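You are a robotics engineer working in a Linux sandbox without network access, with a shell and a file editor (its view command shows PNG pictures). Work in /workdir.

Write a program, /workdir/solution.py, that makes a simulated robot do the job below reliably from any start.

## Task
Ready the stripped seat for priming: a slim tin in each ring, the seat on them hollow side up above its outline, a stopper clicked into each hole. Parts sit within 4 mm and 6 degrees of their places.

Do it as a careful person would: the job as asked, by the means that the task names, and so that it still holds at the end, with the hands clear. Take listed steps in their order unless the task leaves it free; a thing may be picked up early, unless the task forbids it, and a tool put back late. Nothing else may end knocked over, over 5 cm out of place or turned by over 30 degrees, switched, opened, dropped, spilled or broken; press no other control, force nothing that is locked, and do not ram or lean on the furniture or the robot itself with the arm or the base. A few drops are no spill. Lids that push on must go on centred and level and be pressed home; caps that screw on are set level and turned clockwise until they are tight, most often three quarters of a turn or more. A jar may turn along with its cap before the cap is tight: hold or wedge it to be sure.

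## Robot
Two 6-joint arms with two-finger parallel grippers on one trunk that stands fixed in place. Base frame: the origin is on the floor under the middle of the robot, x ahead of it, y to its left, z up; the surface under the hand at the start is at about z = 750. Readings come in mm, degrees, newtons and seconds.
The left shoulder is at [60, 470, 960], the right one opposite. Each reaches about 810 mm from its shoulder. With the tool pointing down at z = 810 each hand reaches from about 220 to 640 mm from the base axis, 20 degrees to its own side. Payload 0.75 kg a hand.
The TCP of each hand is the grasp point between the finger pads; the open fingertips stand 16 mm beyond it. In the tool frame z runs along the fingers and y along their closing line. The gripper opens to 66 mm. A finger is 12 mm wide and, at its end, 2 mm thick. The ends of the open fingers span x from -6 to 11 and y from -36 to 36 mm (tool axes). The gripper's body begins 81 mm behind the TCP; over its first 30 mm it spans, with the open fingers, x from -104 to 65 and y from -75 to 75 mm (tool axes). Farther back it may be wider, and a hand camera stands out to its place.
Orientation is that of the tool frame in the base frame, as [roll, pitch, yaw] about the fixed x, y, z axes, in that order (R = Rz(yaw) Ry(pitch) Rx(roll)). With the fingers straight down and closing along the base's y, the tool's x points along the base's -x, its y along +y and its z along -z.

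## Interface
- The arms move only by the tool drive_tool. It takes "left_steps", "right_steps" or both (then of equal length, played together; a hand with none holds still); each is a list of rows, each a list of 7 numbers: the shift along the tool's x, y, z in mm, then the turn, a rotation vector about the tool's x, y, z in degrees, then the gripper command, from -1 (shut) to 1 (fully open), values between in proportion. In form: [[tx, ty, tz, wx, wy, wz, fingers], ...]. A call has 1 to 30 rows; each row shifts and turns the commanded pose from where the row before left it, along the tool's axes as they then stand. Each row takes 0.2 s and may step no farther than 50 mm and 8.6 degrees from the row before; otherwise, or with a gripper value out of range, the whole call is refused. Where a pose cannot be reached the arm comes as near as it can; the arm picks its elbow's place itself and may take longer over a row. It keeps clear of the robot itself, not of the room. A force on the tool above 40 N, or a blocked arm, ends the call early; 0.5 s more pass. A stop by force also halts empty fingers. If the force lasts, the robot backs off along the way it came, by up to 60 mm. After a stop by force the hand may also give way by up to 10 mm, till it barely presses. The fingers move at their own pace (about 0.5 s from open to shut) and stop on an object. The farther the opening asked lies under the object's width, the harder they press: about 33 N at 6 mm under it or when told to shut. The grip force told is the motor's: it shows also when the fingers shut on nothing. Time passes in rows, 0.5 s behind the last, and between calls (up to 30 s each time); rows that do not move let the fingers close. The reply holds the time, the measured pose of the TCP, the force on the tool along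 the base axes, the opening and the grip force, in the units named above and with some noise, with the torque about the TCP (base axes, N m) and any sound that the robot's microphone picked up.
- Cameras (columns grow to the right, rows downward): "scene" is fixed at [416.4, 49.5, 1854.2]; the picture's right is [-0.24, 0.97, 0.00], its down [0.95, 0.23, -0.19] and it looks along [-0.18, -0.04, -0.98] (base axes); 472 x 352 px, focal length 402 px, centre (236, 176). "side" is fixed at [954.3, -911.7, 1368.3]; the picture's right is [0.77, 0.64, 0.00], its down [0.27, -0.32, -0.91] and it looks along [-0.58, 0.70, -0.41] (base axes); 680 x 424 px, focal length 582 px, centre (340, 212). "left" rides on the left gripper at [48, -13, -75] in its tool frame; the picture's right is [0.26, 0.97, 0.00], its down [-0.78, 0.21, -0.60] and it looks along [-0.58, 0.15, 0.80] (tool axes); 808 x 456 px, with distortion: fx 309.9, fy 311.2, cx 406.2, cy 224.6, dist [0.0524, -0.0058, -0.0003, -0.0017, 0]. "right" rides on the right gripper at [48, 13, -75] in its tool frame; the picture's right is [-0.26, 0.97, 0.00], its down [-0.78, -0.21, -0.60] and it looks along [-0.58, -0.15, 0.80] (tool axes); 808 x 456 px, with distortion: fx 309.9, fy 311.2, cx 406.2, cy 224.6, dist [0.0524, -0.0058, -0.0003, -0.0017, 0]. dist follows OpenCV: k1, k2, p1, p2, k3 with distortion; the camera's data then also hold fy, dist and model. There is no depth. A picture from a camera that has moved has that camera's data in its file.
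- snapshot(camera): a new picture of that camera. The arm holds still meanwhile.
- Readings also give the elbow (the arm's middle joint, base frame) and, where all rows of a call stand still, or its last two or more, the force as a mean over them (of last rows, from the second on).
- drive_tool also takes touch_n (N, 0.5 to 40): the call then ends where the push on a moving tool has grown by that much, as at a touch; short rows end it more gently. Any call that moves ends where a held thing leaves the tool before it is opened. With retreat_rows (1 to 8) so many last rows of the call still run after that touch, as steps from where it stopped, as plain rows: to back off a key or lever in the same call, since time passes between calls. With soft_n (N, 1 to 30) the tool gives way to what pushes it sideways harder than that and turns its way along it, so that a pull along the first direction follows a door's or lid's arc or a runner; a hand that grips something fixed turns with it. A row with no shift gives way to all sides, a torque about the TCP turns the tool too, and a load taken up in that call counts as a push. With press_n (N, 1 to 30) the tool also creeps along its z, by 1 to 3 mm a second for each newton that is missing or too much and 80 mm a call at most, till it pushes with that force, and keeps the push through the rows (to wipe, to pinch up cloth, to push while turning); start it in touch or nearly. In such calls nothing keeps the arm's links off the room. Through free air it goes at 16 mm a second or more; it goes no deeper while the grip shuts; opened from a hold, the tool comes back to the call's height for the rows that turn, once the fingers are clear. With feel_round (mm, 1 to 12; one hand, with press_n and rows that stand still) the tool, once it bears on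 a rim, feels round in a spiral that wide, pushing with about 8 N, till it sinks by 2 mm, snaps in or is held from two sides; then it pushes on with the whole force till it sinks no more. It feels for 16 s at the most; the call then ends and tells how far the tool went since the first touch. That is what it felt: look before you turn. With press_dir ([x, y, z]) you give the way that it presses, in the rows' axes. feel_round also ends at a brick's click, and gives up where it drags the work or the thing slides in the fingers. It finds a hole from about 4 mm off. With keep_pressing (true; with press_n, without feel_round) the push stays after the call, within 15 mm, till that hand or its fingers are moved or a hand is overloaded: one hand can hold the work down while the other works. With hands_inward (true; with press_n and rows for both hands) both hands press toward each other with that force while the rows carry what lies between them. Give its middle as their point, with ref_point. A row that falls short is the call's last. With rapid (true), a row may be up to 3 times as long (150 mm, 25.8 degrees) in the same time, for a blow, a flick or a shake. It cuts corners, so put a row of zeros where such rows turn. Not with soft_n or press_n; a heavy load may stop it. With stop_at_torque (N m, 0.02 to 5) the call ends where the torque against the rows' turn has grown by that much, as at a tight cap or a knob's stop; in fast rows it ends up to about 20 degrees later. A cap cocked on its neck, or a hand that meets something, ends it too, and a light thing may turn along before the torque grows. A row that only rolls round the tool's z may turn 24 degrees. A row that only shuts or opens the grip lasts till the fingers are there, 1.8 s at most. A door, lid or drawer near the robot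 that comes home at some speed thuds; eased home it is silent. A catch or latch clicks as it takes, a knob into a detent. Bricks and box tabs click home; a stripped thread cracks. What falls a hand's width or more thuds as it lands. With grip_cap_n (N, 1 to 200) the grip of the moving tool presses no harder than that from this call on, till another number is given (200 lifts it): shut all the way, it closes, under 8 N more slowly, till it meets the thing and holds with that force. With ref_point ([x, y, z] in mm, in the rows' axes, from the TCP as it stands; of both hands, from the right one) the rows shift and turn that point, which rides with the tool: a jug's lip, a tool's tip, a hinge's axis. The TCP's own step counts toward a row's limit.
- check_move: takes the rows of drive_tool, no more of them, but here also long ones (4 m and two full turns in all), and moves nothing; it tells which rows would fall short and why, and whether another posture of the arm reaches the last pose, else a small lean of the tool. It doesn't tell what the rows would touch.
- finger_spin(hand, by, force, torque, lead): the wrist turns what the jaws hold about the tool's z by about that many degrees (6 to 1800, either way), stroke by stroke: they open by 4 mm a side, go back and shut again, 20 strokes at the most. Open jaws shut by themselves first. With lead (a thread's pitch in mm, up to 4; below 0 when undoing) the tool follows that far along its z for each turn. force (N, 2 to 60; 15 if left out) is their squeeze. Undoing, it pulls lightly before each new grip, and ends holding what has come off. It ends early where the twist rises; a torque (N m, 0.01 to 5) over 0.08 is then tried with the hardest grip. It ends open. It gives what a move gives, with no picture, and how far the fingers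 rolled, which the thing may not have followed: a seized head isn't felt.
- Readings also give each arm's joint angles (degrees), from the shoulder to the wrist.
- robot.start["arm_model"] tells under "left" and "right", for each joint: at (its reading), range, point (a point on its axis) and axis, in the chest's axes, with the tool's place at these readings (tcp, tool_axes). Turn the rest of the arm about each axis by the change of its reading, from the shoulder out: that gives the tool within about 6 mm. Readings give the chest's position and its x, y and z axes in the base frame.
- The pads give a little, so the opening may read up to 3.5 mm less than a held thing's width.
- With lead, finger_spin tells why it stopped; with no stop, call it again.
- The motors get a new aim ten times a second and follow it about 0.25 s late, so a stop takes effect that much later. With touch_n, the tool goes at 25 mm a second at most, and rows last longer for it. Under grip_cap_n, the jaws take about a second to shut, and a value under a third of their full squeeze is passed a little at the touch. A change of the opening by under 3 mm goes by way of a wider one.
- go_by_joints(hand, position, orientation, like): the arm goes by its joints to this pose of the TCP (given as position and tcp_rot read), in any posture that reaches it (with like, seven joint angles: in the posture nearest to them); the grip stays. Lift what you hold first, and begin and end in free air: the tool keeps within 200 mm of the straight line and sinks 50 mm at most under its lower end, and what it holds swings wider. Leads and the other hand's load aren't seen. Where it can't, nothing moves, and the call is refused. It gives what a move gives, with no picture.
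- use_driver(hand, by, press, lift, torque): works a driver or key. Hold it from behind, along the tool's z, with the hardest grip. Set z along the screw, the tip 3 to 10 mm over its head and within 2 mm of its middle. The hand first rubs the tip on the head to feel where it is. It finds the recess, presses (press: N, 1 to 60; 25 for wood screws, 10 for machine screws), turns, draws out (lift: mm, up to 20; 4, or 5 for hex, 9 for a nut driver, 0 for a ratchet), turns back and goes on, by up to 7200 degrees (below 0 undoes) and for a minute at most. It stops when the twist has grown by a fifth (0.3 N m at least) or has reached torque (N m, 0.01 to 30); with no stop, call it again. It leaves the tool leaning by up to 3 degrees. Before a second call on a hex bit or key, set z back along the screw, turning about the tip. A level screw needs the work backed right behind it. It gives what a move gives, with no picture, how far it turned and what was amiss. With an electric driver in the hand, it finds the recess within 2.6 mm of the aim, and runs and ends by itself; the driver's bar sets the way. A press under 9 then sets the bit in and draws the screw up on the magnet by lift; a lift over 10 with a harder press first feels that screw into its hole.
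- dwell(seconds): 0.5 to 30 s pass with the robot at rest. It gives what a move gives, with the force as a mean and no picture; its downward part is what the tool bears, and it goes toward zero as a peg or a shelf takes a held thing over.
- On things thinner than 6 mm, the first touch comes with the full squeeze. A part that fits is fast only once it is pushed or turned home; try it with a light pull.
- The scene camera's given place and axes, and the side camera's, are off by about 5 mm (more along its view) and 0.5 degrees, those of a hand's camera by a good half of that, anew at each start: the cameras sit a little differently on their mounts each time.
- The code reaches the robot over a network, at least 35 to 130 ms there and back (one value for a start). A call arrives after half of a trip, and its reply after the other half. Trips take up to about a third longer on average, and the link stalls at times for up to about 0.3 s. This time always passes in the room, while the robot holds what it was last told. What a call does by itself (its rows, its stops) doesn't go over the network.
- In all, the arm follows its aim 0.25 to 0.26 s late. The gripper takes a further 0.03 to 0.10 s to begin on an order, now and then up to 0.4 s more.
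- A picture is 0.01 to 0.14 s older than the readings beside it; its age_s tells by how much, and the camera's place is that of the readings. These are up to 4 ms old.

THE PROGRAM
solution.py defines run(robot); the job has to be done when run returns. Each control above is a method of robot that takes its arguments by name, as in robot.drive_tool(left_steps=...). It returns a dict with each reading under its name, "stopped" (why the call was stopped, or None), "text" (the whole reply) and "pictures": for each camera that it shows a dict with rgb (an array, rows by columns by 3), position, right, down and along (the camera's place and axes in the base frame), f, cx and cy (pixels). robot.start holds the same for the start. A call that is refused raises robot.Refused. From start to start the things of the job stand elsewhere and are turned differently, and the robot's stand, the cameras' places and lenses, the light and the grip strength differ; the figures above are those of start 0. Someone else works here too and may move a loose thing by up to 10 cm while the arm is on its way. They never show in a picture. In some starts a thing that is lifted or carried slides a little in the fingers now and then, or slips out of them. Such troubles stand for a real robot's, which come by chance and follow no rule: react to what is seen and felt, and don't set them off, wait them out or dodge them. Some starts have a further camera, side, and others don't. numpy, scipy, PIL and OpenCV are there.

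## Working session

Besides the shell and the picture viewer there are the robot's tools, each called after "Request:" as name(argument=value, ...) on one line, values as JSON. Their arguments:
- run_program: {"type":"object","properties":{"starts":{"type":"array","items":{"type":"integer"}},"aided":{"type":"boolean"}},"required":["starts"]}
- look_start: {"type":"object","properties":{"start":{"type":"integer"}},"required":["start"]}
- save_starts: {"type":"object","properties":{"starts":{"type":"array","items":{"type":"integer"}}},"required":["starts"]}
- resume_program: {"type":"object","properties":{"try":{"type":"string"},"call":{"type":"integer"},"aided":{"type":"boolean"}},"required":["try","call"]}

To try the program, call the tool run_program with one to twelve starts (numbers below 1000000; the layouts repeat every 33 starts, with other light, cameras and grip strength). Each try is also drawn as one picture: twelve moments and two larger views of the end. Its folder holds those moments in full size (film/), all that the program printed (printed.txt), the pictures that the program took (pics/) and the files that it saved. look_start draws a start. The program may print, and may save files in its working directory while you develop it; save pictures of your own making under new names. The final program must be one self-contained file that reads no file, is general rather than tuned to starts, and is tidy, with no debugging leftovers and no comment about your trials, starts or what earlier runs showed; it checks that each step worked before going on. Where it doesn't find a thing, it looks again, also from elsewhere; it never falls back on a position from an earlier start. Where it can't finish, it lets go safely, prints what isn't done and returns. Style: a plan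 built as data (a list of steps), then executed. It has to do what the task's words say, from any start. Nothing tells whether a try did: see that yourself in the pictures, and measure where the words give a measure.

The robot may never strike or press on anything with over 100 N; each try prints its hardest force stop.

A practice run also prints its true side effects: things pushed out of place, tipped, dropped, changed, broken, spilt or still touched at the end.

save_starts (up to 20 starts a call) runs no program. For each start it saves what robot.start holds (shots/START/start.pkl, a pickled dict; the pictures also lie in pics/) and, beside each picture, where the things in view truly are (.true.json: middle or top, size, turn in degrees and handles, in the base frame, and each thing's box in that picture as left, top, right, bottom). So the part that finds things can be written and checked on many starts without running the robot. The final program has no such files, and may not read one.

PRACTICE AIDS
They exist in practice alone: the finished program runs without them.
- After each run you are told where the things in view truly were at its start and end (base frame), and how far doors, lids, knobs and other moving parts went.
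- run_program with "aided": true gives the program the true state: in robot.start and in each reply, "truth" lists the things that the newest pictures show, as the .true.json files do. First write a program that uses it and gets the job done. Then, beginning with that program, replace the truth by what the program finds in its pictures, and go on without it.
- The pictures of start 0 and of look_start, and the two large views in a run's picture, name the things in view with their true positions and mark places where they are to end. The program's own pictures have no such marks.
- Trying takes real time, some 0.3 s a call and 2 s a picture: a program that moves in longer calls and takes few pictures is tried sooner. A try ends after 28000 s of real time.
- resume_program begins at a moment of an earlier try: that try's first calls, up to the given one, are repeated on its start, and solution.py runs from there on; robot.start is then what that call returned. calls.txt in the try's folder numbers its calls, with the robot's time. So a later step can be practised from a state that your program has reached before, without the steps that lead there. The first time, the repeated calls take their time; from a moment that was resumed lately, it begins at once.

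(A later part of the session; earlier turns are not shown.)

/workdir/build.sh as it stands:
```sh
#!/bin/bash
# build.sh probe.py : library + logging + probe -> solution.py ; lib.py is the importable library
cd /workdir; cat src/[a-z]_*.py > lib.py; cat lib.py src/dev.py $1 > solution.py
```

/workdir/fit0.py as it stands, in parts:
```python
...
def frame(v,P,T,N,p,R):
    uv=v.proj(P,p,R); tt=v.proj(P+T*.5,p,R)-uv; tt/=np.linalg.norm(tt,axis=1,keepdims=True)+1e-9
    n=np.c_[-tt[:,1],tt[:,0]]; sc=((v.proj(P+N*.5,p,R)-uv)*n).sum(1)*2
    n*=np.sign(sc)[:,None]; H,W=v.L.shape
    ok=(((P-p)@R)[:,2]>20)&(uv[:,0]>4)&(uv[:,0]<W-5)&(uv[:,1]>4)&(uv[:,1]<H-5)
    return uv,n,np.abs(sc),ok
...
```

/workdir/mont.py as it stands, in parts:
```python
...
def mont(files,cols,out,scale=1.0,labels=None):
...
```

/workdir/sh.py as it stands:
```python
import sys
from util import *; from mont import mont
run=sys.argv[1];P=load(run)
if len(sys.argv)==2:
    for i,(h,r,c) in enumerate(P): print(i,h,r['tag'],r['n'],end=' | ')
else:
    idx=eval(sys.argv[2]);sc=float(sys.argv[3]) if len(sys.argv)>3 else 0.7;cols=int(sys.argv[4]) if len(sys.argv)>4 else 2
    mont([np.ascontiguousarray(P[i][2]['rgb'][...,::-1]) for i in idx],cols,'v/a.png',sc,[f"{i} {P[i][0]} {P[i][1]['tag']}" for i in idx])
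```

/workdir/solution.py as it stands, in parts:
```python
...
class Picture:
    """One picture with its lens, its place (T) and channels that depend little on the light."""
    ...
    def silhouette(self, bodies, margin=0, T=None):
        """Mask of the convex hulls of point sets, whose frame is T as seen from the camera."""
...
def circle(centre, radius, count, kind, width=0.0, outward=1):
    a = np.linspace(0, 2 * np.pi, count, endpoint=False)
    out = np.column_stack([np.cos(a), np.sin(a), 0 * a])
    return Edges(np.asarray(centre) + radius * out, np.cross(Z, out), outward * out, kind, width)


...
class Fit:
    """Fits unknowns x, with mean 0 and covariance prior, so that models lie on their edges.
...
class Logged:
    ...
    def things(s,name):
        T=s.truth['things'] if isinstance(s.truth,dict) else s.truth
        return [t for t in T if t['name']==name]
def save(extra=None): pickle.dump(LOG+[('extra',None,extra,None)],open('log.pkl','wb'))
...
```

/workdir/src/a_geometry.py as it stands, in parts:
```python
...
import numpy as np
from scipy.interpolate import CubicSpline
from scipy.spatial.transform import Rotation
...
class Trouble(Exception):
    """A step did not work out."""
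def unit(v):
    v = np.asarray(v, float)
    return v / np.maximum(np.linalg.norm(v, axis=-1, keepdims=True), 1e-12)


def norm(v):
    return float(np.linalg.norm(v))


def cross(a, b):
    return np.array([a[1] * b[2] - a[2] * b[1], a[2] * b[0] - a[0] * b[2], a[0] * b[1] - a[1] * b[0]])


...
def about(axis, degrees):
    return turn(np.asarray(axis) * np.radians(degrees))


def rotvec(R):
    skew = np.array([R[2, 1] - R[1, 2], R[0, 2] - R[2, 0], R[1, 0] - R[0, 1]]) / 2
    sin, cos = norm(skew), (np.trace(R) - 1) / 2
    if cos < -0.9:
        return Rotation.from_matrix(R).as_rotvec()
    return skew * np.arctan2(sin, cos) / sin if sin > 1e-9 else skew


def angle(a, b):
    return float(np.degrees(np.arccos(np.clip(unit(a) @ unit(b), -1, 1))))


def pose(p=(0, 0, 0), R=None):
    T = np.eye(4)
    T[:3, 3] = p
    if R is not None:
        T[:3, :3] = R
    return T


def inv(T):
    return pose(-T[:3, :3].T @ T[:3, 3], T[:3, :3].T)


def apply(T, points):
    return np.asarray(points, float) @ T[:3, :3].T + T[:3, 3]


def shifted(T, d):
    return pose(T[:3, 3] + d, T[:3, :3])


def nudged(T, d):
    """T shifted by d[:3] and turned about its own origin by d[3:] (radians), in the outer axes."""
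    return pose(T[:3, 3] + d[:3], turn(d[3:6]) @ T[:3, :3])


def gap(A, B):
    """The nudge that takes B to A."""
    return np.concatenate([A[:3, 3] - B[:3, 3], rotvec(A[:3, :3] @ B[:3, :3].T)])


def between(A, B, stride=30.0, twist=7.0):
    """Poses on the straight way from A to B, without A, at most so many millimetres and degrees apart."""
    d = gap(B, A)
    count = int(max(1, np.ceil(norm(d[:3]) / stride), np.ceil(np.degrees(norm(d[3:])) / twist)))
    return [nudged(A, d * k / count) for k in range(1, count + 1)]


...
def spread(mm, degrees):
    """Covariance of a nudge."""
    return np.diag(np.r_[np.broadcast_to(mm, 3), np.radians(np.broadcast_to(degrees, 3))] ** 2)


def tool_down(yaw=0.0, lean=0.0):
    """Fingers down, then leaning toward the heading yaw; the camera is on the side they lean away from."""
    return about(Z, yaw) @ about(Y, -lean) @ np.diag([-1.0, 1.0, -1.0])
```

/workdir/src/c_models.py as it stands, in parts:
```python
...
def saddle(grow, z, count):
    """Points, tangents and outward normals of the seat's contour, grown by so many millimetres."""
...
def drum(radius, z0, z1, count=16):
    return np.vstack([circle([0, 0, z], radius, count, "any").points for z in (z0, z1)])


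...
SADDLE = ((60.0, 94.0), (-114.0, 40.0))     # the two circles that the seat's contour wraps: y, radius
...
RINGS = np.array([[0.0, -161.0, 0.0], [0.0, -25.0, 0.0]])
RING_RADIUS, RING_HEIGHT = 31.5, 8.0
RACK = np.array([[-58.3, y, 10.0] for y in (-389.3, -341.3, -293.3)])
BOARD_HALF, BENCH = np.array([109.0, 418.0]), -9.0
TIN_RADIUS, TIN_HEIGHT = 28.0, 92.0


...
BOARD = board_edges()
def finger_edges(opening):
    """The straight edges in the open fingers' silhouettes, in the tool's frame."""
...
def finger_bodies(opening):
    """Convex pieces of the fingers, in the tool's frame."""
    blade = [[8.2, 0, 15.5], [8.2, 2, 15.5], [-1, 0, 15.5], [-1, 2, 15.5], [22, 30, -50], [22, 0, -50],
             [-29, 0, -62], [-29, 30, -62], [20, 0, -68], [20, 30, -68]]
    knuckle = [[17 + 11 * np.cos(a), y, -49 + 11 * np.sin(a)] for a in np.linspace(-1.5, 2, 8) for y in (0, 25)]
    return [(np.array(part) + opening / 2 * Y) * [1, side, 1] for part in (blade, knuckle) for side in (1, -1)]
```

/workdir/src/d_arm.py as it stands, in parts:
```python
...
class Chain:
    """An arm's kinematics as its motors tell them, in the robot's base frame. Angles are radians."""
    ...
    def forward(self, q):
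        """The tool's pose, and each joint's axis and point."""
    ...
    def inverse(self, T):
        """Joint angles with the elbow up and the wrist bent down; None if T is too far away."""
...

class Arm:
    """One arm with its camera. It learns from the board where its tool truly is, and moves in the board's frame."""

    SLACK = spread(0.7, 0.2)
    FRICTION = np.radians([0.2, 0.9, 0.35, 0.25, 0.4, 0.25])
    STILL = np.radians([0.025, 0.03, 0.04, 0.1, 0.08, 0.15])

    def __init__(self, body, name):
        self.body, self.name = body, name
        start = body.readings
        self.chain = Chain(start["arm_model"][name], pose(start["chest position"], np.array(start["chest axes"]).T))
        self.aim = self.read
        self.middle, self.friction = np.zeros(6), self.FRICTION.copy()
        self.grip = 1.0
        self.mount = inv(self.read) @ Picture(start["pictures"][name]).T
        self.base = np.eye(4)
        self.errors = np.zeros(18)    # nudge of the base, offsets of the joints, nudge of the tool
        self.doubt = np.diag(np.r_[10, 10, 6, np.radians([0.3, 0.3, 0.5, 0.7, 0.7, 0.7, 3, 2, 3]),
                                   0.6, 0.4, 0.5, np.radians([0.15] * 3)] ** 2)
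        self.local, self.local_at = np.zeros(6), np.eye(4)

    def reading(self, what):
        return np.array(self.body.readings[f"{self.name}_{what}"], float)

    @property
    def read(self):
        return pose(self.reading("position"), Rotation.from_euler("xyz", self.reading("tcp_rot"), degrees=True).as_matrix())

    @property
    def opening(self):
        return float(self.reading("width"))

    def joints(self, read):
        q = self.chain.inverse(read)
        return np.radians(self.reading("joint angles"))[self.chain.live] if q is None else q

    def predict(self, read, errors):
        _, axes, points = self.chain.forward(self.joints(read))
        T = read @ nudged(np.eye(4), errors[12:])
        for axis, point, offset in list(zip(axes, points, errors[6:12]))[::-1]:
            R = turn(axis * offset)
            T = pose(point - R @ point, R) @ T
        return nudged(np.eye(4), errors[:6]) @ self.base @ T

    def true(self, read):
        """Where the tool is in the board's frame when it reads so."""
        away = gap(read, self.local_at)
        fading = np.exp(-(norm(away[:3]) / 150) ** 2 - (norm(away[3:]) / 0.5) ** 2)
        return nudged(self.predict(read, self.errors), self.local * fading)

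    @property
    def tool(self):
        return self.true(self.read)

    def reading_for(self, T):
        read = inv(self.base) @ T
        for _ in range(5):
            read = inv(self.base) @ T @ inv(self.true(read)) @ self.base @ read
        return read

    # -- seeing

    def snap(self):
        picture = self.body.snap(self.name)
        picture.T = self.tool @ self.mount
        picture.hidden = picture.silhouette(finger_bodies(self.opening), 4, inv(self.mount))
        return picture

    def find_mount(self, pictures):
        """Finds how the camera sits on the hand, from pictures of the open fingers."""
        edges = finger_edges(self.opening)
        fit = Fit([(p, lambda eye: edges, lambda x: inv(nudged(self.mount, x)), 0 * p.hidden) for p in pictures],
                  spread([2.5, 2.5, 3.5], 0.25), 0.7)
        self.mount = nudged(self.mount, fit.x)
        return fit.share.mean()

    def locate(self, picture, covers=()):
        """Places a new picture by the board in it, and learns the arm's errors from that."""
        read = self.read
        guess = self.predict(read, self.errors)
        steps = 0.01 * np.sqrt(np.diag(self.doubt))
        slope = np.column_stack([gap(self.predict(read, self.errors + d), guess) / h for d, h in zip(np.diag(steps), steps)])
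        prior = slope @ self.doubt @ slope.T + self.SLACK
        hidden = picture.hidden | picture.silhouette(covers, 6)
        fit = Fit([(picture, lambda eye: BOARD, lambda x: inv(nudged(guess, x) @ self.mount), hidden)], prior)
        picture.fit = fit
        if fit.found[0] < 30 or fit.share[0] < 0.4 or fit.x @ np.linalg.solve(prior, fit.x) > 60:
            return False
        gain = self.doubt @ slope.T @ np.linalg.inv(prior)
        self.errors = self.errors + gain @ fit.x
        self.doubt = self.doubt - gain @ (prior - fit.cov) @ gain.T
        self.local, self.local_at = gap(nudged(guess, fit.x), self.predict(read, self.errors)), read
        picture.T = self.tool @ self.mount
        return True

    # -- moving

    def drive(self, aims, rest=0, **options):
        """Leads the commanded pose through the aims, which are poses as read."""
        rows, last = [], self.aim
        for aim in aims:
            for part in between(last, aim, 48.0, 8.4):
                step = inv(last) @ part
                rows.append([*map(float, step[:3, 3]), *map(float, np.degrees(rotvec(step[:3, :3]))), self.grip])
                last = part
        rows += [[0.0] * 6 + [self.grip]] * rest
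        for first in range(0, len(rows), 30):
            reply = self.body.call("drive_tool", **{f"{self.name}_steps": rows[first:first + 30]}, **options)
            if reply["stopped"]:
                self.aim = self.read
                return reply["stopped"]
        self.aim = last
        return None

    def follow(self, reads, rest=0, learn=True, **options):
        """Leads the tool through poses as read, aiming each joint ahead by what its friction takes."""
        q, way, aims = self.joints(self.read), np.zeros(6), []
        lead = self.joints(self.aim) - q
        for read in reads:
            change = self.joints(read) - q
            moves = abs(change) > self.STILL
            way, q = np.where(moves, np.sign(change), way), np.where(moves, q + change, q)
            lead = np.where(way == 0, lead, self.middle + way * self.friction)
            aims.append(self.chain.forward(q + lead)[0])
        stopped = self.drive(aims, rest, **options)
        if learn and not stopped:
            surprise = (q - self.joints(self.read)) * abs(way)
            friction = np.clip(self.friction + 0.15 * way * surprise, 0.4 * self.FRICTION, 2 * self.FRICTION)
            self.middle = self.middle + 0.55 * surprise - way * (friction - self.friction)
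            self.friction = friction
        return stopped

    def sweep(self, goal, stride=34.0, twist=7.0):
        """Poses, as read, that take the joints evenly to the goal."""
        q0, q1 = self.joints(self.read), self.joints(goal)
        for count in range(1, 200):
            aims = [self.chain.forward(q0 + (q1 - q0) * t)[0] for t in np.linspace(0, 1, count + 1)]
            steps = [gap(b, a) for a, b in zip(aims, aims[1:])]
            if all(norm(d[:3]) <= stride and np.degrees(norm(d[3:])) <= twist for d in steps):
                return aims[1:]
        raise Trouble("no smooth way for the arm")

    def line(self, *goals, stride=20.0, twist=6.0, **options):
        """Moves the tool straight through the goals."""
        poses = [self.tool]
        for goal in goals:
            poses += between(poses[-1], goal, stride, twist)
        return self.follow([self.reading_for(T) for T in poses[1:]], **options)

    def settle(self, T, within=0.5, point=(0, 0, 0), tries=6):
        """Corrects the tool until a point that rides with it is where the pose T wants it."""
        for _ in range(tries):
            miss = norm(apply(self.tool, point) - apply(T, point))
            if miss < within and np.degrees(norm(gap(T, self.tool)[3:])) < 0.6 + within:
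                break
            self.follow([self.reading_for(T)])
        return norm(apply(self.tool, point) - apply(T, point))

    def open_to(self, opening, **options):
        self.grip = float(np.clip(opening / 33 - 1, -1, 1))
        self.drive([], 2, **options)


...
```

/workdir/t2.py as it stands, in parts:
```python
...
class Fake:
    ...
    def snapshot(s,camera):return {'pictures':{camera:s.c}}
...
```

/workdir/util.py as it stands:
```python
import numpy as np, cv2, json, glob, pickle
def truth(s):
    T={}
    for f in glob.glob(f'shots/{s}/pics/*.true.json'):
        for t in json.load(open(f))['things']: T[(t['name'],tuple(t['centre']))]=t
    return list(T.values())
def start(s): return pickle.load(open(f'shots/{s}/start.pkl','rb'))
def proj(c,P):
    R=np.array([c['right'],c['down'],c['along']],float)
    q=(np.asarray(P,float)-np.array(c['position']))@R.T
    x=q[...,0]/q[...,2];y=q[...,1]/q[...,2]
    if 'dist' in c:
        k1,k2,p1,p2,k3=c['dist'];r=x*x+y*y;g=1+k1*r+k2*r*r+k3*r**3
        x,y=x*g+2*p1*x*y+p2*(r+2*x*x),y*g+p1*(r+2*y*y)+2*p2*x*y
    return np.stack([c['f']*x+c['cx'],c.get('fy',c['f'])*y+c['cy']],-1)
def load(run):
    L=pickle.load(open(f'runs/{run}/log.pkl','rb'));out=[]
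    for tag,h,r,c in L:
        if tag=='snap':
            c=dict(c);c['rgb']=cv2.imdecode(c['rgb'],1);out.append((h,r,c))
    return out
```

View /workdir/v/a.png

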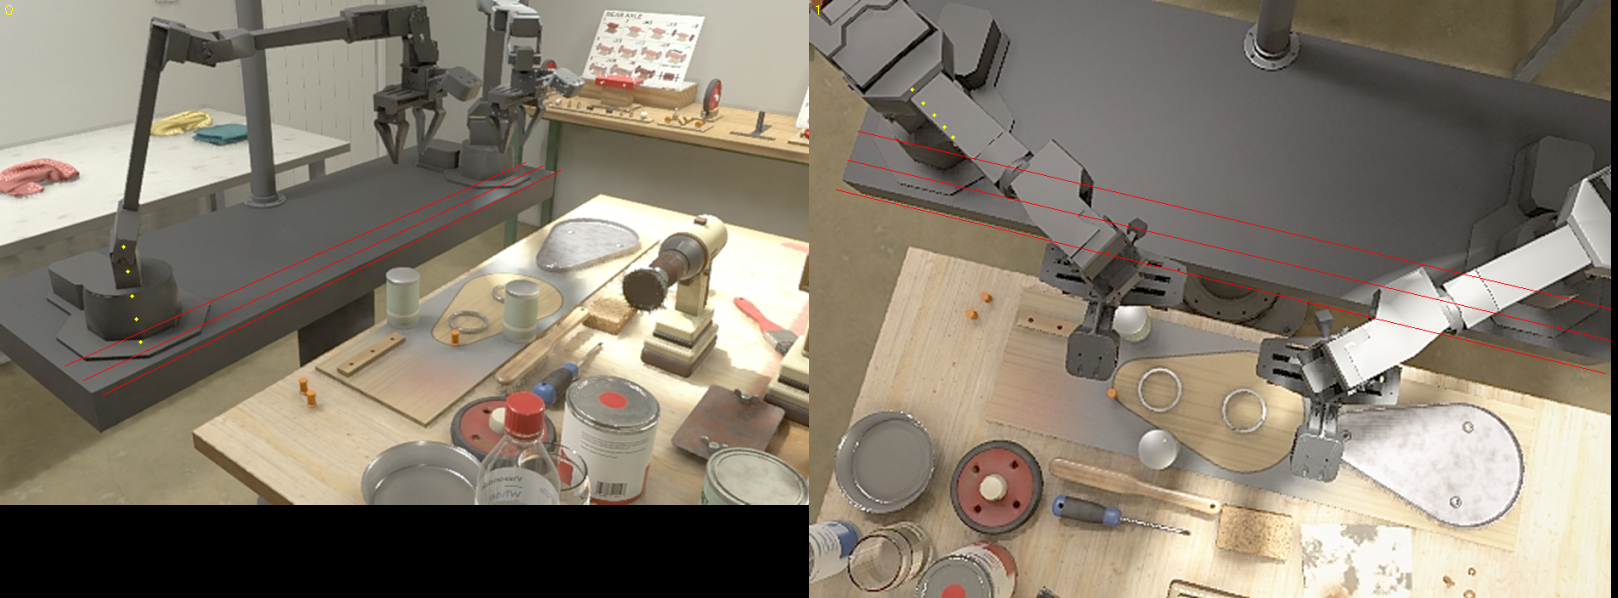

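```bash
cd /workdir && python - <<'E'
s=open('src/d_arm.py').read()
head=s[:s.index("class Arm:")]
new='''class Arm:
    """One arm with its camera. It learns from the board where its tool truly is, and moves in the board's frame."""

    SLACK = spread(0.7, 0.2)
    FRICTION = np.radians([0.17, 0.95, 0.35, 0.22, 0.3, 0.22])
    STILL = np.radians([0.025, 0.03, 0.04, 0.1, 0.08, 0.15])
    STIFFNESS = np.array([80.0, 80.0, 80.0, 40.0, 40.0, 10.0]) * 1000     # N mm for each radian

    def __init__(self, body, name):
        self.body, self.name = body, name
        self.side = 1 if name == "left" else -1
        start = body.readings
        self.chain = Chain(start["arm_model"][name], pose(start["chest position"], np.array(start["chest axes"]).T))
        self.aim, self.grip = self.read, 1.0
        self.middle, self.friction, self.push = np.zeros(6), self.FRICTION.copy(), np.zeros(6)
        self.mount = inv(self.read) @ Picture(start["pictures"][name]).T
        self.base = np.eye(4)
        self.errors = np.zeros(18)    # nudge of the base, offsets of the joints, nudge of the tool
        self.doubt = np.diag(np.r_[10, 10, 6, np.radians([0.3, 0.3, 0.5, 0.7, 0.7, 0.7, 3, 2, 3]),
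                                   0.6, 0.4, 0.5, np.radians([0.15] * 3)] ** 2)
        self.local, self.local_at = np.zeros(6), np.eye(4)
        self.load = np.zeros((0, 4))     # balls round what the hand holds, in the tool's frame

    def reading(self, what):
        return np.array(self.body.readings[f"{self.name}_{what}"], float)

    @property
    def read(self):
        turned = Rotation.from_euler("xyz", self.reading("tcp_rot"), degrees=True)
        return pose(self.reading("position"), turned.as_matrix())

    @property
    def opening(self):
        return float(self.reading("width"))

    @property
    def q(self):
        told, exact = np.radians(self.reading("joint angles"))[self.chain.live], self.chain.inverse(self.read)
        return told if exact is None or abs(exact - told).max() > 0.02 else exact

    def modelled(self, q, errors):
        T = self.chain.forward(q + errors[6:12])[0]
        return nudged(np.eye(4), errors[:6]) @ self.base @ T @ nudged(np.eye(4), errors[12:])

    def nearby(self, T):
        """The part of the last measured error that still holds at the pose T."""
        away = gap(T, self.local_at)
        return self.local * np.exp(-(norm(away[:3]) / 150) ** 2 - (norm(away[3:]) / 0.5) ** 2)

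    def place(self, q):
        """Where the tool is in the board's frame when the joints read q."""
        T = self.modelled(q, self.errors)
        return nudged(T, self.nearby(T))

    @property
    def tool(self):
        return self.place(self.q)

    def joints(self, T):
        """The joint readings that put the tool at T, or None if it is too far away."""
        T = nudged(T, -self.nearby(T)) @ inv(nudged(np.eye(4), self.errors[12:]))
        q = self.chain.inverse(inv(nudged(np.eye(4), self.errors[:6]) @ self.base) @ T)
        return None if q is None else q - self.errors[6:12]

    def strain(self, q):
        """How awkward a posture is: 0 for an easy one, infinite for one that must not be used."""
        if q is None:
            return np.inf
        low, easy_low = np.array([[-120, -85, 23, -125, 14, -165], [-100, -70, 48, -80, 32, -130]])
        high, easy_high = np.array([[120, 62, 165, 125, 118, 165], [100, 50, 150, 80, 105, 130]])
        q = np.degrees(q)
        over = np.maximum((easy_low - q) / (easy_low - low), (q - easy_high) / (high - easy_high))
        return np.inf if over.max() > 1 else float((np.maximum(over, 0) ** 2).sum())

    def heading(self, point):
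        way = np.asarray(point) - apply(self.base, self.chain.points[1])
        return float(np.degrees(np.arctan2(way[1], way[0])))

    # -- seeing

    def snap(self):
        picture = self.body.snap(self.name)
        picture.T = self.tool @ self.mount
        picture.hidden = picture.silhouette(finger_bodies(self.opening), 4, inv(self.mount))
        return picture

    def find_mount(self, pictures):
        """Finds how the camera sits on the hand, from pictures of the open fingers."""
        edges = finger_edges(self.opening)
        fit = Fit([(p, lambda eye: edges, lambda x: inv(nudged(self.mount, x)), 0 * p.hidden) for p in pictures],
                  spread([2.5, 2.5, 3.5], 0.25), 0.7)
        self.mount = nudged(self.mount, fit.x)
        return fit.share.mean()

    def locate(self, picture, covers=()):
        """Places a new picture by the board in it, and learns the arm's errors from that."""
        q = self.q
        guess = self.modelled(q, self.errors)
        steps = 0.01 * np.sqrt(np.diag(self.doubt))
        slope = np.column_stack([gap(self.modelled(q, self.errors + d), guess) / h for d, h in zip(np.diag(steps), steps)])
        prior = slope @ self.doubt @ slope.T + self.SLACK
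        hidden = picture.hidden | picture.silhouette(covers, 6)
        fit = Fit([(picture, lambda eye: BOARD, lambda x: inv(nudged(guess, x) @ self.mount), hidden)], prior)
        picture.fit = fit
        if fit.found[0] < 30 or fit.share[0] < 0.4 or fit.x @ np.linalg.solve(prior, fit.x) > 60:
            return False
        gain = self.doubt @ slope.T @ np.linalg.inv(prior)
        self.errors = self.errors + gain @ fit.x
        self.doubt = self.doubt - gain @ (prior - fit.cov) @ gain.T
        self.local_at = nudged(guess, fit.x)
        self.local = gap(self.local_at, self.modelled(q, self.errors))
        picture.T = self.tool @ self.mount
        return True

    # -- moving

    def bend(self, q, force):
        """How far the soft joints must be aimed beyond q for the tool to push with this force."""
        T, axes, points = self.chain.forward(q)
        return np.cross(axes, T[:3, 3] - points) @ force / self.STIFFNESS

    def aims(self, path, force):
        """Commanded poses for a path of joint readings, each joint aimed ahead by what its friction takes."""
        q, way, aims, aimed = self.q, np.zeros(6), [], self.chain.inverse(self.aim)
        lead = np.zeros(6) if aimed is None else np.clip(aimed - q - self.push, -3 * self.FRICTION, 3 * self.FRICTION)
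        before = self.push
        for k, goal in enumerate(path):
            moves = abs(goal - q) > self.STILL
            way, q = np.where(moves, np.sign(goal - q), way), np.where(moves, goal, q)
            lead = np.where(way == 0, lead, self.middle + way * self.friction)
            self.push = before + (self.bend(q, force) - before) * (k + 1) / len(path)
            aims.append(self.chain.forward(q + lead + self.push)[0])
        return aims, q, way

    def learn(self, goal, way):
        surprise = np.clip(goal - self.q, -0.02, 0.02) * abs(way)
        friction = np.clip(self.friction + 0.15 * way * surprise, 0.5 * self.FRICTION, 1.8 * self.FRICTION)
        self.middle = self.middle + 0.55 * surprise - way * (friction - self.friction)
        self.friction = friction

    def sweep(self, q0, q1, stride=34.0, twist=7.0):
        """A path that takes the joints evenly from q0 to q1."""
        poses = [self.chain.forward(q0 + (q1 - q0) * t)[0] for t in np.linspace(0, 1, 7)]
        steps = [gap(b, a) for a, b in zip(poses, poses[1:])]
        count = int(np.ceil(6 * max(max(norm(d[:3]) / stride, np.degrees(norm(d[3:])) / twist) for d in steps) + 1e-6))
        return [q0 + (q1 - q0) * k / count for k in range(1, count + 1)]

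    def path(self, poses):
        path = [self.joints(T) for T in poses]
        if any(q is None or q[2] < np.radians(17) for q in path):
            raise Trouble(f"the {self.name} arm does not reach that far")
        return path

    def line(self, *goals, stride=20.0, twist=6.0, **options):
        """Moves the tool straight through the goals."""
        poses = [self.tool]
        for goal in goals:
            poses += between(poses[-1], goal, stride, twist)
        return self.body.follow({self: self.path(poses[1:])}, **options)

    def miss(self, T, point=(0, 0, 0)):
        return norm(apply(self.tool, point) - apply(T, point))

    def settle(self, T, within=1.0, point=(0, 0, 0), tries=6, **options):
        """Corrects the tool until a point that rides with it is where the pose T wants it."""
        for _ in range(tries):
            if self.miss(T, point) < within and np.degrees(norm(gap(T, self.tool)[3:])) < 0.6 + within:
                break
            self.body.follow({self: self.path([T])}, **options)
        return self.miss(T, point)

    def open_to(self, opening, **options):
        self.body.open_to([self], opening, **options)


class Body:
    """The link to the robot, with its newest readings."""

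    def __init__(self, robot):
        self.robot, self.readings = robot, dict(robot.start)
        self.arms = [Arm(self, "left"), Arm(self, "right")]

    def call(self, control, **arguments):
        reply = getattr(self.robot, control)(**arguments)
        self.readings.update(reply)
        return reply

    def snap(self, camera):
        return Picture(self.robot.snapshot(camera=camera)["pictures"][camera])

    def drive(self, aims, rest=0, **options):
        """Leads each arm's commanded pose through its aims. Returns why the robot stopped early, or None."""
        rows = {arm: [] for arm in aims}
        for goals in zip(*aims.values()):
            count = max(len(between(arm.aim, goal, 48.0, 8.4)) for arm, goal in zip(aims, goals))
            for arm, goal in zip(aims, goals):
                way, start = gap(goal, arm.aim), arm.aim
                for k in range(1, count + 1):
                    part = nudged(start, way * k / count)
                    step, arm.aim = inv(arm.aim) @ part, part
                    rows[arm].append([*map(float, np.r_[step[:3, 3], np.degrees(rotvec(step[:3, :3]))]), arm.grip])
        rows = {f"{arm.name}_steps": some + [[0.0] * 6 + [arm.grip]] * rest for arm, some in rows.items()}
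        for first in range(0, max(map(len, rows.values())), 30):
            reply = self.call("drive_tool", **{key: some[first:first + 30] for key, some in rows.items()}, **options)
            if reply["stopped"]:
                for arm in aims:
                    arm.aim, arm.middle, arm.push = arm.read, np.zeros(6), np.zeros(6)
                return reply["stopped"]
        return None

    def follow(self, paths, force=(0, 0, 0), free=True, **options):
        """Leads arms along paths of equal length. Moves in free air teach the joints' friction."""
        plans = {arm: arm.aims(path, np.asarray(force, float)) for arm, path in paths.items()}
        stopped = self.drive({arm: plan[0] for arm, plan in plans.items()}, **options)
        if free and not stopped:
            for arm, plan in plans.items():
                arm.learn(*plan[1:])
        return stopped

    def open_to(self, arms, opening, **options):
        for arm in arms:
            arm.grip = float(np.clip(opening / 33 - 1, -1, 1))
        return self.drive({arm: [] for arm in arms}, 2, **options)
'''
open('src/d_arm.py','w').write(head+new)
E
cat > src/e_room.py <<'E'


# ---------------------------------------------------------------- the room, for keeping clear of things

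def balls(radius, xs, ys, zs):
    return np.array([[x, y, z, radius] for x in xs for y in ys for z in zs], float)


def moved(T, some):
    return np.column_stack([apply(T, some[:, :3]), some[:, 3]])


def finger_balls(opening):
    rows = []
    for z in (14.5, 8, 1, -7, -16, -26, -37, -49, -62):
        low, high = np.interp(z, [-62, -37, 15.5], [-28, -20, -1]), np.interp(z, [-49, -26, 15.5], [28, 17, 8.2])
        thick = np.interp(z, [-49, -26, 15.5], [27, 20, 2])
        rows += [[x, side * (opening / 2 + y), z, 1.0] for side in (1, -1) for y in (1, thick - 1)
                 for x in np.linspace(low + 1, high - 1, 3)]
    return np.array(rows)


def hand_balls(side):
    """The rail, the camera, the housing opposite it, and the wrist."""
    return np.vstack([balls(15, (-14, 14), np.linspace(-62, 62, 7), [-93]),
                      balls(15, (30, 51), [-13 * side], [-84]),
                      balls(20, (-60, -87), (-9, 9), (-112, -135)),
                      balls(40, [0], [0], (-130, -165, -200))])


def box_distance(points, low, high):
    out = np.maximum(np.subtract(low, points), np.subtract(points, high))
    return np.linalg.norm(np.maximum(out, 0), axis=1) + np.minimum(out.max(1), 0)


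def slab_distance(across, z, low, high):
    up = np.maximum(low - z, z - high)
    return np.hypot(np.maximum(across, 0), np.maximum(up, 0)) + np.minimum(np.maximum(across, up), 0)


def saddle_distance(points):
    """Distance beyond the seat's contour, seen from above."""
    (rear_y, rear_r), (nose_y, nose_r) = SADDLE
    sin = (rear_r - nose_r) / (rear_y - nose_y)
    x, y = abs(points[:, 0]), points[:, 1]
    at = np.clip(y + x * sin / np.sqrt(1 - sin ** 2), nose_y, rear_y)
    return np.hypot(x, y - at) - nose_r - sin * (at - nose_y)


class Thing:
    """A tin, a stopper or the seat. T has its origin under the middle of the upright thing."""

    SIZES = {"tin": (TIN_RADIUS, TIN_HEIGHT), "stopper": (STOPPER_RADIUS, STOPPER_HEIGHT), "seat": (0.0, SEAT_HEIGHT)}

    def __init__(self, kind, T):
        self.kind, self.T = kind, T
        self.radius, self.height = self.SIZES[kind]

    @property
    def foot(self):
        return self.T[:3, 3]

    @property
    def middle(self):
        return apply(self.T, [0, 0, self.height / 2])

    @property
    def tilt(self):
        return angle(self.T[:3, 2], Z)

    def at(self, T):
        return Thing(self.kind, T)

    def distance(self, points):
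        p = apply(inv(self.T), points)
        if self.kind != "seat":
            return slab_distance(np.hypot(p[:, 0], p[:, 1]) - self.radius, p[:, 2], 0, self.height)
        out = saddle_distance(p)
        wall = slab_distance(abs(out + SEAT_WALL / 2) - SEAT_WALL / 2, p[:, 2], 0, self.height)
        return np.minimum(wall, slab_distance(out, p[:, 2], 0, SEAT_FLOOR))

    def hull(self):
        """Points whose convex hull is the thing."""
        if self.kind == "seat":
            return apply(self.T, np.vstack([saddle(0, z, 40)[0] for z in (0, self.height)]))
        return apply(self.T, drum(self.radius, 0, self.height))

    def balls(self):
        if self.kind == "seat":
            return moved(self.T, np.column_stack([np.vstack([saddle(-8, 8, 50)[0], saddle(-35, 8, 20)[0]]), [8] * 70]))
        edge = self.radius / 3
        rings = [circle([0, 0, z], self.radius - edge, 8, "any").points for z in np.linspace(edge, self.height - edge, 4)]
        return moved(self.T, np.column_stack([np.vstack(rings), [edge] * 32]))


def ground(points):
    """Height of the board, its rack or the bench under points."""
    p = np.asarray(points, float)[..., :2]
    on_board, on_rack = (abs(p) < BOARD_HALF).all(-1), (abs(p - RACK[1, :2]) < RACK_HALF).all(-1)
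    return np.where(on_rack, RACK[1, 2], np.where(on_board, 0.0, BENCH))


class Room:
    """What stands around: the board, the robot's own table, the tools behind the board, and loose things."""

    def __init__(self, base, things=()):
        self.base, self.things = base, list(things)
        self.boxes = [([-3000, -3000, -100], [3000, 3000, BENCH]),
                      ([*-BOARD_HALF, -100], [*BOARD_HALF, 0]),
                      ([*(RACK[1, :2] - RACK_HALF), -100], [*(RACK[1, :2] + RACK_HALF), RACK[1, 2]]),
                      ([128, -3000, -100], [3000, 3000, 42]),
                      ([235, -3000, -100], [3000, 3000, 260])]
        self.own = [([-400, -640, 780], [198, 640, 843]), ([-250, -60, 843], [-60, 60, 2000]),
                    ([-100, 385, 843], [145, 555, 1000]), ([-100, -555, 843], [145, -385, 1000])]

    def but(self, without=(), extra=()):
        return Room(self.base, [t for t in self.things if t not in without] + list(extra))

    def clearance(self, some, skip=(), floor=True):
        """How near the balls come to anything."""
        if len(some) == 0:
            return np.inf
        points = some[:, :3]
        own = apply(inv(self.base), points)
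        near = [box_distance(points, *box) for box in self.boxes[0 if floor else 2:]]
        near += [box_distance(own, *box) for box in self.own]
        near += [t.distance(points) for t in self.things if t not in skip]
        near += [slab_distance(abs(np.hypot(*(points - ring)[:, :2].T) - RING_RADIUS) - 2, points[:, 2], -100, RING_HEIGHT)
                 for ring in RINGS]
        return float((np.min(near, 0) - some[:, 3]).min())


def arm_balls(arm, q, T=None):
    """Balls round an arm's hand, forearm and upper arm, without the fingers."""
    points = apply(arm.base, arm.chain.forward(q + arm.errors[6:12])[2])
    links = np.vstack([np.linspace(points[4], points[2], 7)[1:], np.linspace(points[2], points[1], 7)[1:4]])
    hand = moved(arm.place(q) if T is None else T, hand_balls(arm.side))
    return np.vstack([hand, np.column_stack([links, [42] * len(links)])])


def apart(a, b):
    return float((cdist(a[:, :3], b[:, :3]) - a[:, 3:] - b[:, 3]).min())
E
sed -i 's/^from scipy.interpolate import CubicSpline/from scipy.spatial.distance import cdist/' src/a_geometry.py
python - <<'E'
s=open('/workdir/src/c_models.py').read()
s=s.replace("TIN_RADIUS, TIN_HEIGHT = 28.0, 92.0\n","""RACK_HALF = np.array([13.0, 72.0])
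TIN_RADIUS, TIN_HEIGHT = 28.0, 92.0
STOPPER_RADIUS, STOPPER_HEIGHT = 7.0, 26.0
SEAT_HEIGHT, SEAT_WALL, SEAT_FLOOR = 16.0, 4.0, 4.0
SEAT_WEIGHT_AT = np.array([0.0, 12.0, 0.0])
HOLES = np.array([[0.0, -116.0, 9.0], [-60.0, 62.0, 9.0], [60.0, 62.0, 9.0]])
""")
open('/workdir/src/c_models.py','w').write(s)
E
cat > p_common.py <<'E'
def setup(robot):
    rb=Logged(robot);body=Body(rb)
    b=np.array(rb.things('spraying board')[0]['centre'])
    for a in body.arms:
        a.base=pose(-b);a.find_mount([Picture(rb.start['pictures'][a.name])])
    return rb,body,*body.arms,b
def go(a,T,**o):
    return a.body.follow({a:a.sweep(a.q,a.path([T])[0])},**o)
def park(a,b): go(a,pose(np.array([330,a.side*560,1040])-b,tool_down(0,0)))
def camview(a,target,dist,yaw,lean,aimrow=0.0):
    R=tool_down(yaw,lean);d=unit(R@np.array([-0.35,0,1]));c=np.array(target)-d*dist
    return pose(c-R@a.mount[:3,3],R)
OUT=[]
def run(robot):
    try: main(robot)
    finally: save(OUT)
def leaned(a,p,least=20,yaw=None):
    yaw=a.heading(p) if yaw is None else yaw
    for lean in range(least,70,5):
        if a.strain(a.joints(pose(p,tool_down(yaw,lean))))<0.2: return tool_down(yaw,lean)
    raise Trouble('far')
def calib(a,rb):
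    for yaw,lean in((40,20),(10,10),(60,25)):
        go(a,pose([-90,-70+100*a.side,200],tool_down(-a.side*yaw,lean)));a.locate(a.snap())
def near(rb,name,p,b):
    return min(rb.things(name),key=lambda t:norm(np.array(t['centre'])-b-p))
def tell(a,*w):
    r=a.body.readings
    print(*w,a.tool[:3,3],'F',r[a.name+'_wrist_force'],'w',r[a.name+'_width'],(r['stopped'] or '')[:90],*[l for l in r['text'].split('\n') if not l.startswith(('left','right','chest','clock','stopped'))])
def seat_true(rb,b):
    t=rb.things('stripped seat')[0];return pose(np.array(t['centre'])-b-[0,0,8],about(Z,t['yaw']+90))
def seat_tell(rb,b,*w):
    t=rb.things('stripped seat')[0];print(*w,np.array(t['centre'])-b,t['yaw']+90,t['tilt'])
def put_tin(a,rb,b,c,ring):
    p=c+[0,0,46-18];yaw=(a.heading(p)+a.heading(ring))/2;R=leaned(a,p,15,yaw);R2=leaned(a,ring+[0,0,110],15,yaw)
    if R2[2,2]>R[2,2]:R=R2
    G=pose(p,R)@pose([-3,0,0]);rb.tag='tin'
    go(a,shifted(G,[0,0,110]));a.line(shifted(G,[0,0,45]));a.line(G,stride=10);a.settle(G,1.5)
    a.open_to(0);hold=inv(a.tool)@pose(c-[0,0,46]);P=pose(ring)@inv(hold)
    a.line(shifted(G,[0,0,110]),shifted(P,[0,0,110]),shifted(P,[0,0,20]));a.settle(shifted(P,[0,0,16]),1.0,hold[:3,3])
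    a.line(shifted(P,[0,0,-2]),stride=3,free=False);print('tin at',(a.tool@hold)[:3,3]-ring)
    a.open_to(66);a.line(shifted(a.tool,[0,0,70]))
def pinch(S,i,way,lean):
    pts,tan,out=saddle(-SEAT_WALL/2,0,72);t=S[:3,:3]@tan[i]*way
    R=tool_down(np.degrees(np.arctan2(t[1],t[0])),lean);tips=np.array([[8.2,0,15.5],[-1,0,15.5]])@R.T
    p=apply(S,pts[i]);p=p-R@[3,0,9];p[2]=S[2,3]+SEAT_FLOOR+1.5-tips[:,2].min()
    return pose(p,R)
def grab(a,G,op=24):
    go(a,shifted(G,[0,0,70])@pose([0,0,-30]));a.open_to(op);a.line(shifted(G,[0,0,22]));a.settle(shifted(G,[0,0,22]),1.5);a.line(G,stride=5);a.settle(G,1.2,tries=3)
E
cat > p5.py <<'E'
def main(robot):
    rb,body,L,R,b=setup(robot)
    park(R,b);a=L;calib(a,rb)
    S=seat_true(rb,b);park(a,b);body.snap('scene');seat_tell(rb,b,'start')
    for i,turn_,shift in((0,60,[0,20,0]),(0,-60,[0,0,0]),(53,50,[0,0,0]),(53,-50,[0,0,0]),(36,0,[-30,0,0]),(36,40,[30,0,0])):
        S=seat_true(rb,b);c=apply(S,SEAT_WEIGHT_AT)
        Ss=[pose(c+np.array(shift)*t,about(Z,turn_*t))@pose(-c)@S for t in np.linspace(0,1,13)]
        best=min(((sum(a.strain(a.joints(pinch(s,i,way,lean))) for s in Ss[::3])+abs(lean)/100,way,lean) for way in(1,-1) for lean in(0,15,30)))
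        if not np.isfinite(best[0]):print('no',i);continue
        G=pinch(S,i,*best[1:]);grab(a,G);a.open_to(0);tell(a,'pinch',i,best[1:]);rb.tag='drag'
        hold=inv(S)@a.tool
        for part in(Ss[1:7],Ss[7:]):
            a.line(*[shifted(s@hold,[0,0,1]) for s in part],stride=12,twist=4,free=False);a.snap();tell(a,'dragged')
            w=a.tool@inv(hold);seat_tell(rb,b,'wanted',part[-1][:3,3],round(np.degrees(rotvec(part[-1][:3,:3])[2])),'by tool',w[:3,3],round(np.degrees(rotvec(w[:3,:3])[2])),'true')
        a.open_to(24);a.line(shifted(a.tool,[0,0,60]));body.snap('scene')
E
cat p_common.py p5.py > p.py; ./build.sh p.py; python -c "
import solution as s
print(s.saddle(0,0,72)[0][[0,17,18,36,53]])"
```

```text
[[  -5.44 -153.63    0.  ]
 [ -81.72    7.43    0.  ]
 [ -85.11   17.81    0.  ]
 [   5.45  153.84    0.  ]
 [  85.11   17.81    0.  ]]
```

Request:
run_program(starts=[10], aided=true)

```text
start 10: the program ran to its end; ended at 118 s after 90 calls; force stops 0; side effects: none; picture: runs/012_start10/film.png
truly, at the start (base frame, mm): stripped seat middle [423.0, 300.0, 767.0], turned 91.0 degrees; slim tin middle [488.0, -286.0, 805.0], turned -179.0 degrees; slim tin middle [362.0, -159.0, 805.0], turned -68.0 degrees; masking stopper middle [343.0, -455.0, 763.0], turned -154.0 degrees; masking stopper middle [488.0, -207.0, 772.0], turned -56.0 degrees; masking stopper middle [381.0, -50.0, 772.0], turned 50.0 degrees; spraying board middle [422.0, 20.0, 759.0], turned -90.0 degrees; wire brush middle [572.0, -145.0, 770.0], turned -90.0 degrees; sanding block middle [595.0, 50.0, 765.0], turned -86.0 degrees; flat screwdriver middle [625.0, -150.0, 765.0], turned 92.0 degrees; cotton rag middle [626.0, 217.0, 756.0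], its own corners [[670.0, 257.0, 753.0], [721.0, 157.0, 753.0], [568.0, 119.0, 753.0], [535.0, 283.0, 753.0]], 94% lying open; cordless drill wire brush middle [730.0, -163.0, 952.0], turned to 0.0 degrees (shut 0.0, open 360.0); cordless drill gear slider middle [730.0, -8.0, 988.0], slid to 0.0 (shut 0.0, open 14.0); cordless drill middle [730.0, -18.0, 896.0], turned -90.0 degrees; cordless drill reversing slider middle [733.0, 1.0, 908.0], slid to 0.0 (shut 0.0, open 6.0); rusty bolt middle [595.0, 350.0, 764.0], turned -90.0 degrees
truly, at the end (base frame, mm): stripped seat middle [441.0, 308.0, 767.0], turned 122.0 degrees; slim tin middle [488.0, -286.0, 805.0], turned -179.0 degrees; slim tin middle [362.0, -159.0, 805.0], turned -68.0 degrees; masking stopper middle [343.0, -455.0, 763.0], turned -154.0 degrees; masking stopper middle [488.0, -207.0, 772.0], turned -56.0 degrees; masking stopper middle [381.0, -50.0, 772.0], turned 50.0 degrees; cotton rag middle [626.0, 217.0, 756.0], its own corners [[670.0, 257.0, 753.0], [721.0, 157.0, 753.0], [568.0, 119.0, 753.0], [535.0, 283.0, 753.0]], 94% lying open; sanding block middle [595.0, 50.0, 765.0], turned -86.0 degrees; rusty bolt middle [595.0, 350.0, 764.0], turned -90.0 degrees; spraying board middle [422.0, 20.0, 759.0], turned -90.0 degrees; battery pack middle [730.0, 10.0, 778.0], turned -90.0 degrees; cordless drill middle [730.0, -18.0, 896.0], turned -90.0 degrees; cordless drill gear slider middle [730.0, -8.0, 988.0], slid to 0.0 (shut 0.0, open 14.0); paint brush middle [828.0, 178.0, 758.0], turned -45.0 degrees; wire brush middle [572.0, -145.0, 770.0], turned -90.0 degrees; flat screwdriver middle [625.0, -150.0, 765.0], turned 92.0 degrees
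truly, parts that move: cordless drill wire brush turns from 0 (shut) to 360 (open) degrees: 0 at the start, 0 to 0 on the way, 0 at the end; cordless drill gear slider slides from 0 (shut) to 14 (open) mm: 0 at the start, 0 to 0 on the way, 0 at the end; cordless drill reversing slider slides from 0 (shut) to 6 (open) mm: 0 at the start, 0 to 0 on the way, 0 at the end; cordless drill trigger slides from 0 (shut) to 9 (open) mm: -0 at the start, -0 to -0 on the way, -0 at the end
start [  1. 280.   8.] 181.0 0
pinch 0 (-1, 0) [  6.34 430.94  20.9 ] F [-4.7, -0.7, 1.4] w 4.1 
dragged [-75.95 418.03  21.71] F [5.5, -0.9, -6.6] w 4.1 
wanted [ -4.97 288.29   0.  ] -149 by tool [ -8.48 282.76   1.68] -150 true [-16. 279.   8.] 206.0 0
dragged [-135.88  371.69   24.02] F [5.5, -1.2, -7.2] w 4.2 
wanted [ -9.29 293.82   0.  ] -119 by tool [ -8.8  289.85   3.97] -120 true [-13. 282.   9.] 236.0 1
pinch 0 (-1, 0) [-133.63  372.72   20.13] F [1.7, -1.7, 7.3] w 3.1 
dragged [-68.06 422.03  19.95] F [-5.5, 0.1, 3.4] w 3.0 
wanted [ -8.31 286.08   0.  ] -154 by tool [ -3.95 285.16   1.42] -152 true [  3. 288.   8.] 212.0 0
dragged [ 15.54 436.11  19.87] F [-5.8, 1.1, 2.3] w 3.0 
wanted [ -2.21 287.26   0.  ] 176 by tool [  0.4  286.05  -1.1 ] 177 true [  8. 285.   8.] 181.0 0
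pinch 53 (1, 0) [-76.41 262.79  20.42] F [0.4, -0.7, 10.9] w 3.1 
dragged [-64.99 226.67  21.37] F [-4.9, 2.5, -0.2] w 3.2 
wanted [  2.95 283.79   0.  ] -154 by tool [  3.26 281.18   1.21] -155 true [  4. 281.   8.] 204.0 0
dragged [-40.73 199.66  20.62] F [-5.1, 3.0, 0.8] w 3.2 
wanted [ -1.12 280.55   0.  ] -129 by tool [ -1.94 277.87   0.29] -130 true [ -2. 278.   8.] 229.0 0
pinch 53 (1, 0) [-42.41 201.57  21.04] F [-4.4, 4.3, 3.2] w 2.8 
dragged [-66.49 230.37  21.09] F [4.6, -2.7, -4.3] w 2.8 
wanted [  2.18 281.09   0.  ] -156 by tool [  1.54 283.72   0.03] -155 true [  0. 284.   8.] 206.0 0
dragged [-76.12 265.37  21.22] F [6.5, -2.7, -4.6] w 2.8 
wanted [  7.27 282.13   0.  ] 179 by tool [  8.06 284.81  -0.1 ] 180 true [  8. 285.   8.] 181.0 0
pinch 36 (1, 0) [  8.79 132.64  20.63] F [-0.4, -0.7, 7.4] w 3.1 
dragged [ -4.15 133.11  20.66] F [7.8, -4.3, -0.5] w 3.1 
wanted [ -7. 285.   0.] -179 by tool [ -3.87 285.48   0.06] -179 true [  2. 284.   8.] 178.0 0
dragged [-20.16 134.31  20.7 ] F [8.8, -6.2, -1.8] w 3.1 
wanted [-22. 285.   0.] -179 by tool [-17.48 286.72   0.65] 180 true [ -9. 285.   8.] 176.0 0
pinch 36 (1, 0) [-22.66 134.7   19.6 ] F [-3.9, 3.2, 5.0] w 3.2 
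dragged [ 38.92 138.28  19.4 ] F [-8.6, 4.9, 3.2] w 2.9 
wanted [  1.86 284.56   0.  ] -164 by tool [  2.63 284.88   0.57] -165 true [  9. 287.   8.] 192.0 0
dragged [ 97.48 157.77  19.38] F [-8.5, 6.0, 0.9] w 2.9 
wanted [ 13.11 282.74   0.  ] -144 by tool [ 13.39 283.18   0.4 ] -145 true [ 19. 288.   8.] 212.0 0
```

```bash
cd /workdir
python sh.py 008_start11; echo; python sh.py 008_start22;  python - <<'E'
import os;os.chdir('/workdir')
from util import *; from mont import mont
A=[p for p in load('008_start11') if p[1]['tag']=='seat'];B=[p for p in load('008_start22') if p[1]['tag']=='seat']
mont([np.ascontiguousarray(p[2]['rgb'][...,::-1]) for p in [A[0],A[3],A[4],B[1],B[2],B[5]]],2,'v/a.png',1.0)
E
```

```text
0 right  3 | 1 right  5 | 2 right  7 | 3 right j0 4 9 | 4 right j0 1.3 19 | 5 right j0 -4 21 | 6 right j0 -1.3 31 | 7 right j1 4 34 | 8 right j1 1.3 44 | 9 right j1 -4 46 | 10 right j1 -1.3 56 | 11 right j2 4 59 | 12 right j2 1.3 69 | 13 right j2 -4 71 | 14 right j2 -1.3 81 | 15 right j3 4 84 | 16 right j3 1.3 94 | 17 right j3 -4 96 | 18 right j3 -1.3 106 | 19 right j4 4 109 | 20 right j4 1.3 119 | 21 right j4 -4 121 | 22 right j4 -1.3 131 | 23 right j5 4 134 | 24 right j5 1.3 144 | 25 right j5 -4 146 | 26 right j5 -1.3 156 | 27 right close 178 | 28 right close 180 | 29 right close 182 | 30 left close 186 | 31 left close 188 | 32 left close 190 | 33 left seat 192 | 34 left seat 194 | 35 left seat 196 | 36 left seat 198 | 37 left seat 200 | 38 left seat 202 | 
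0 right  3 | 1 right  5 | 2 right  7 | 3 right j0 4 9 | 4 right j0 1.3 19 | 5 right j0 -4 21 | 6 right j0 -1.3 31 | 7 right j1 4 34 | 8 right j1 1.3 44 | 9 right j1 -4 46 | 10 right j1 -1.3 56 | 11 right j2 4 59 | 12 right j2 1.3 69 | 13 right j2 -4 71 | 14 right j2 -1.3 81 | 15 right j3 4 84 | 16 right j3 1.3 94 | 17 right j3 -4 96 | 18 right j3 -1.3 106 | 19 right j4 4 109 | 20 right j4 1.3 119 | 21 right j4 -4 121 | 22 right j4 -1.3 131 | 23 right j5 4 134 | 24 right j5 1.3 144 | 25 right j5 -4 146 | 26 right j5 -1.3 156 | 27 right close 178 | 28 right close 180 | 29 right close 182 | 30 left close 186 | 31 left close 188 | 32 left close 190 | 33 left seat 192 | 34 left seat 194 | 35 left seat 196 | 36 left seat 198 | 37 left seat 200 | 38 left seat 202 | 
```

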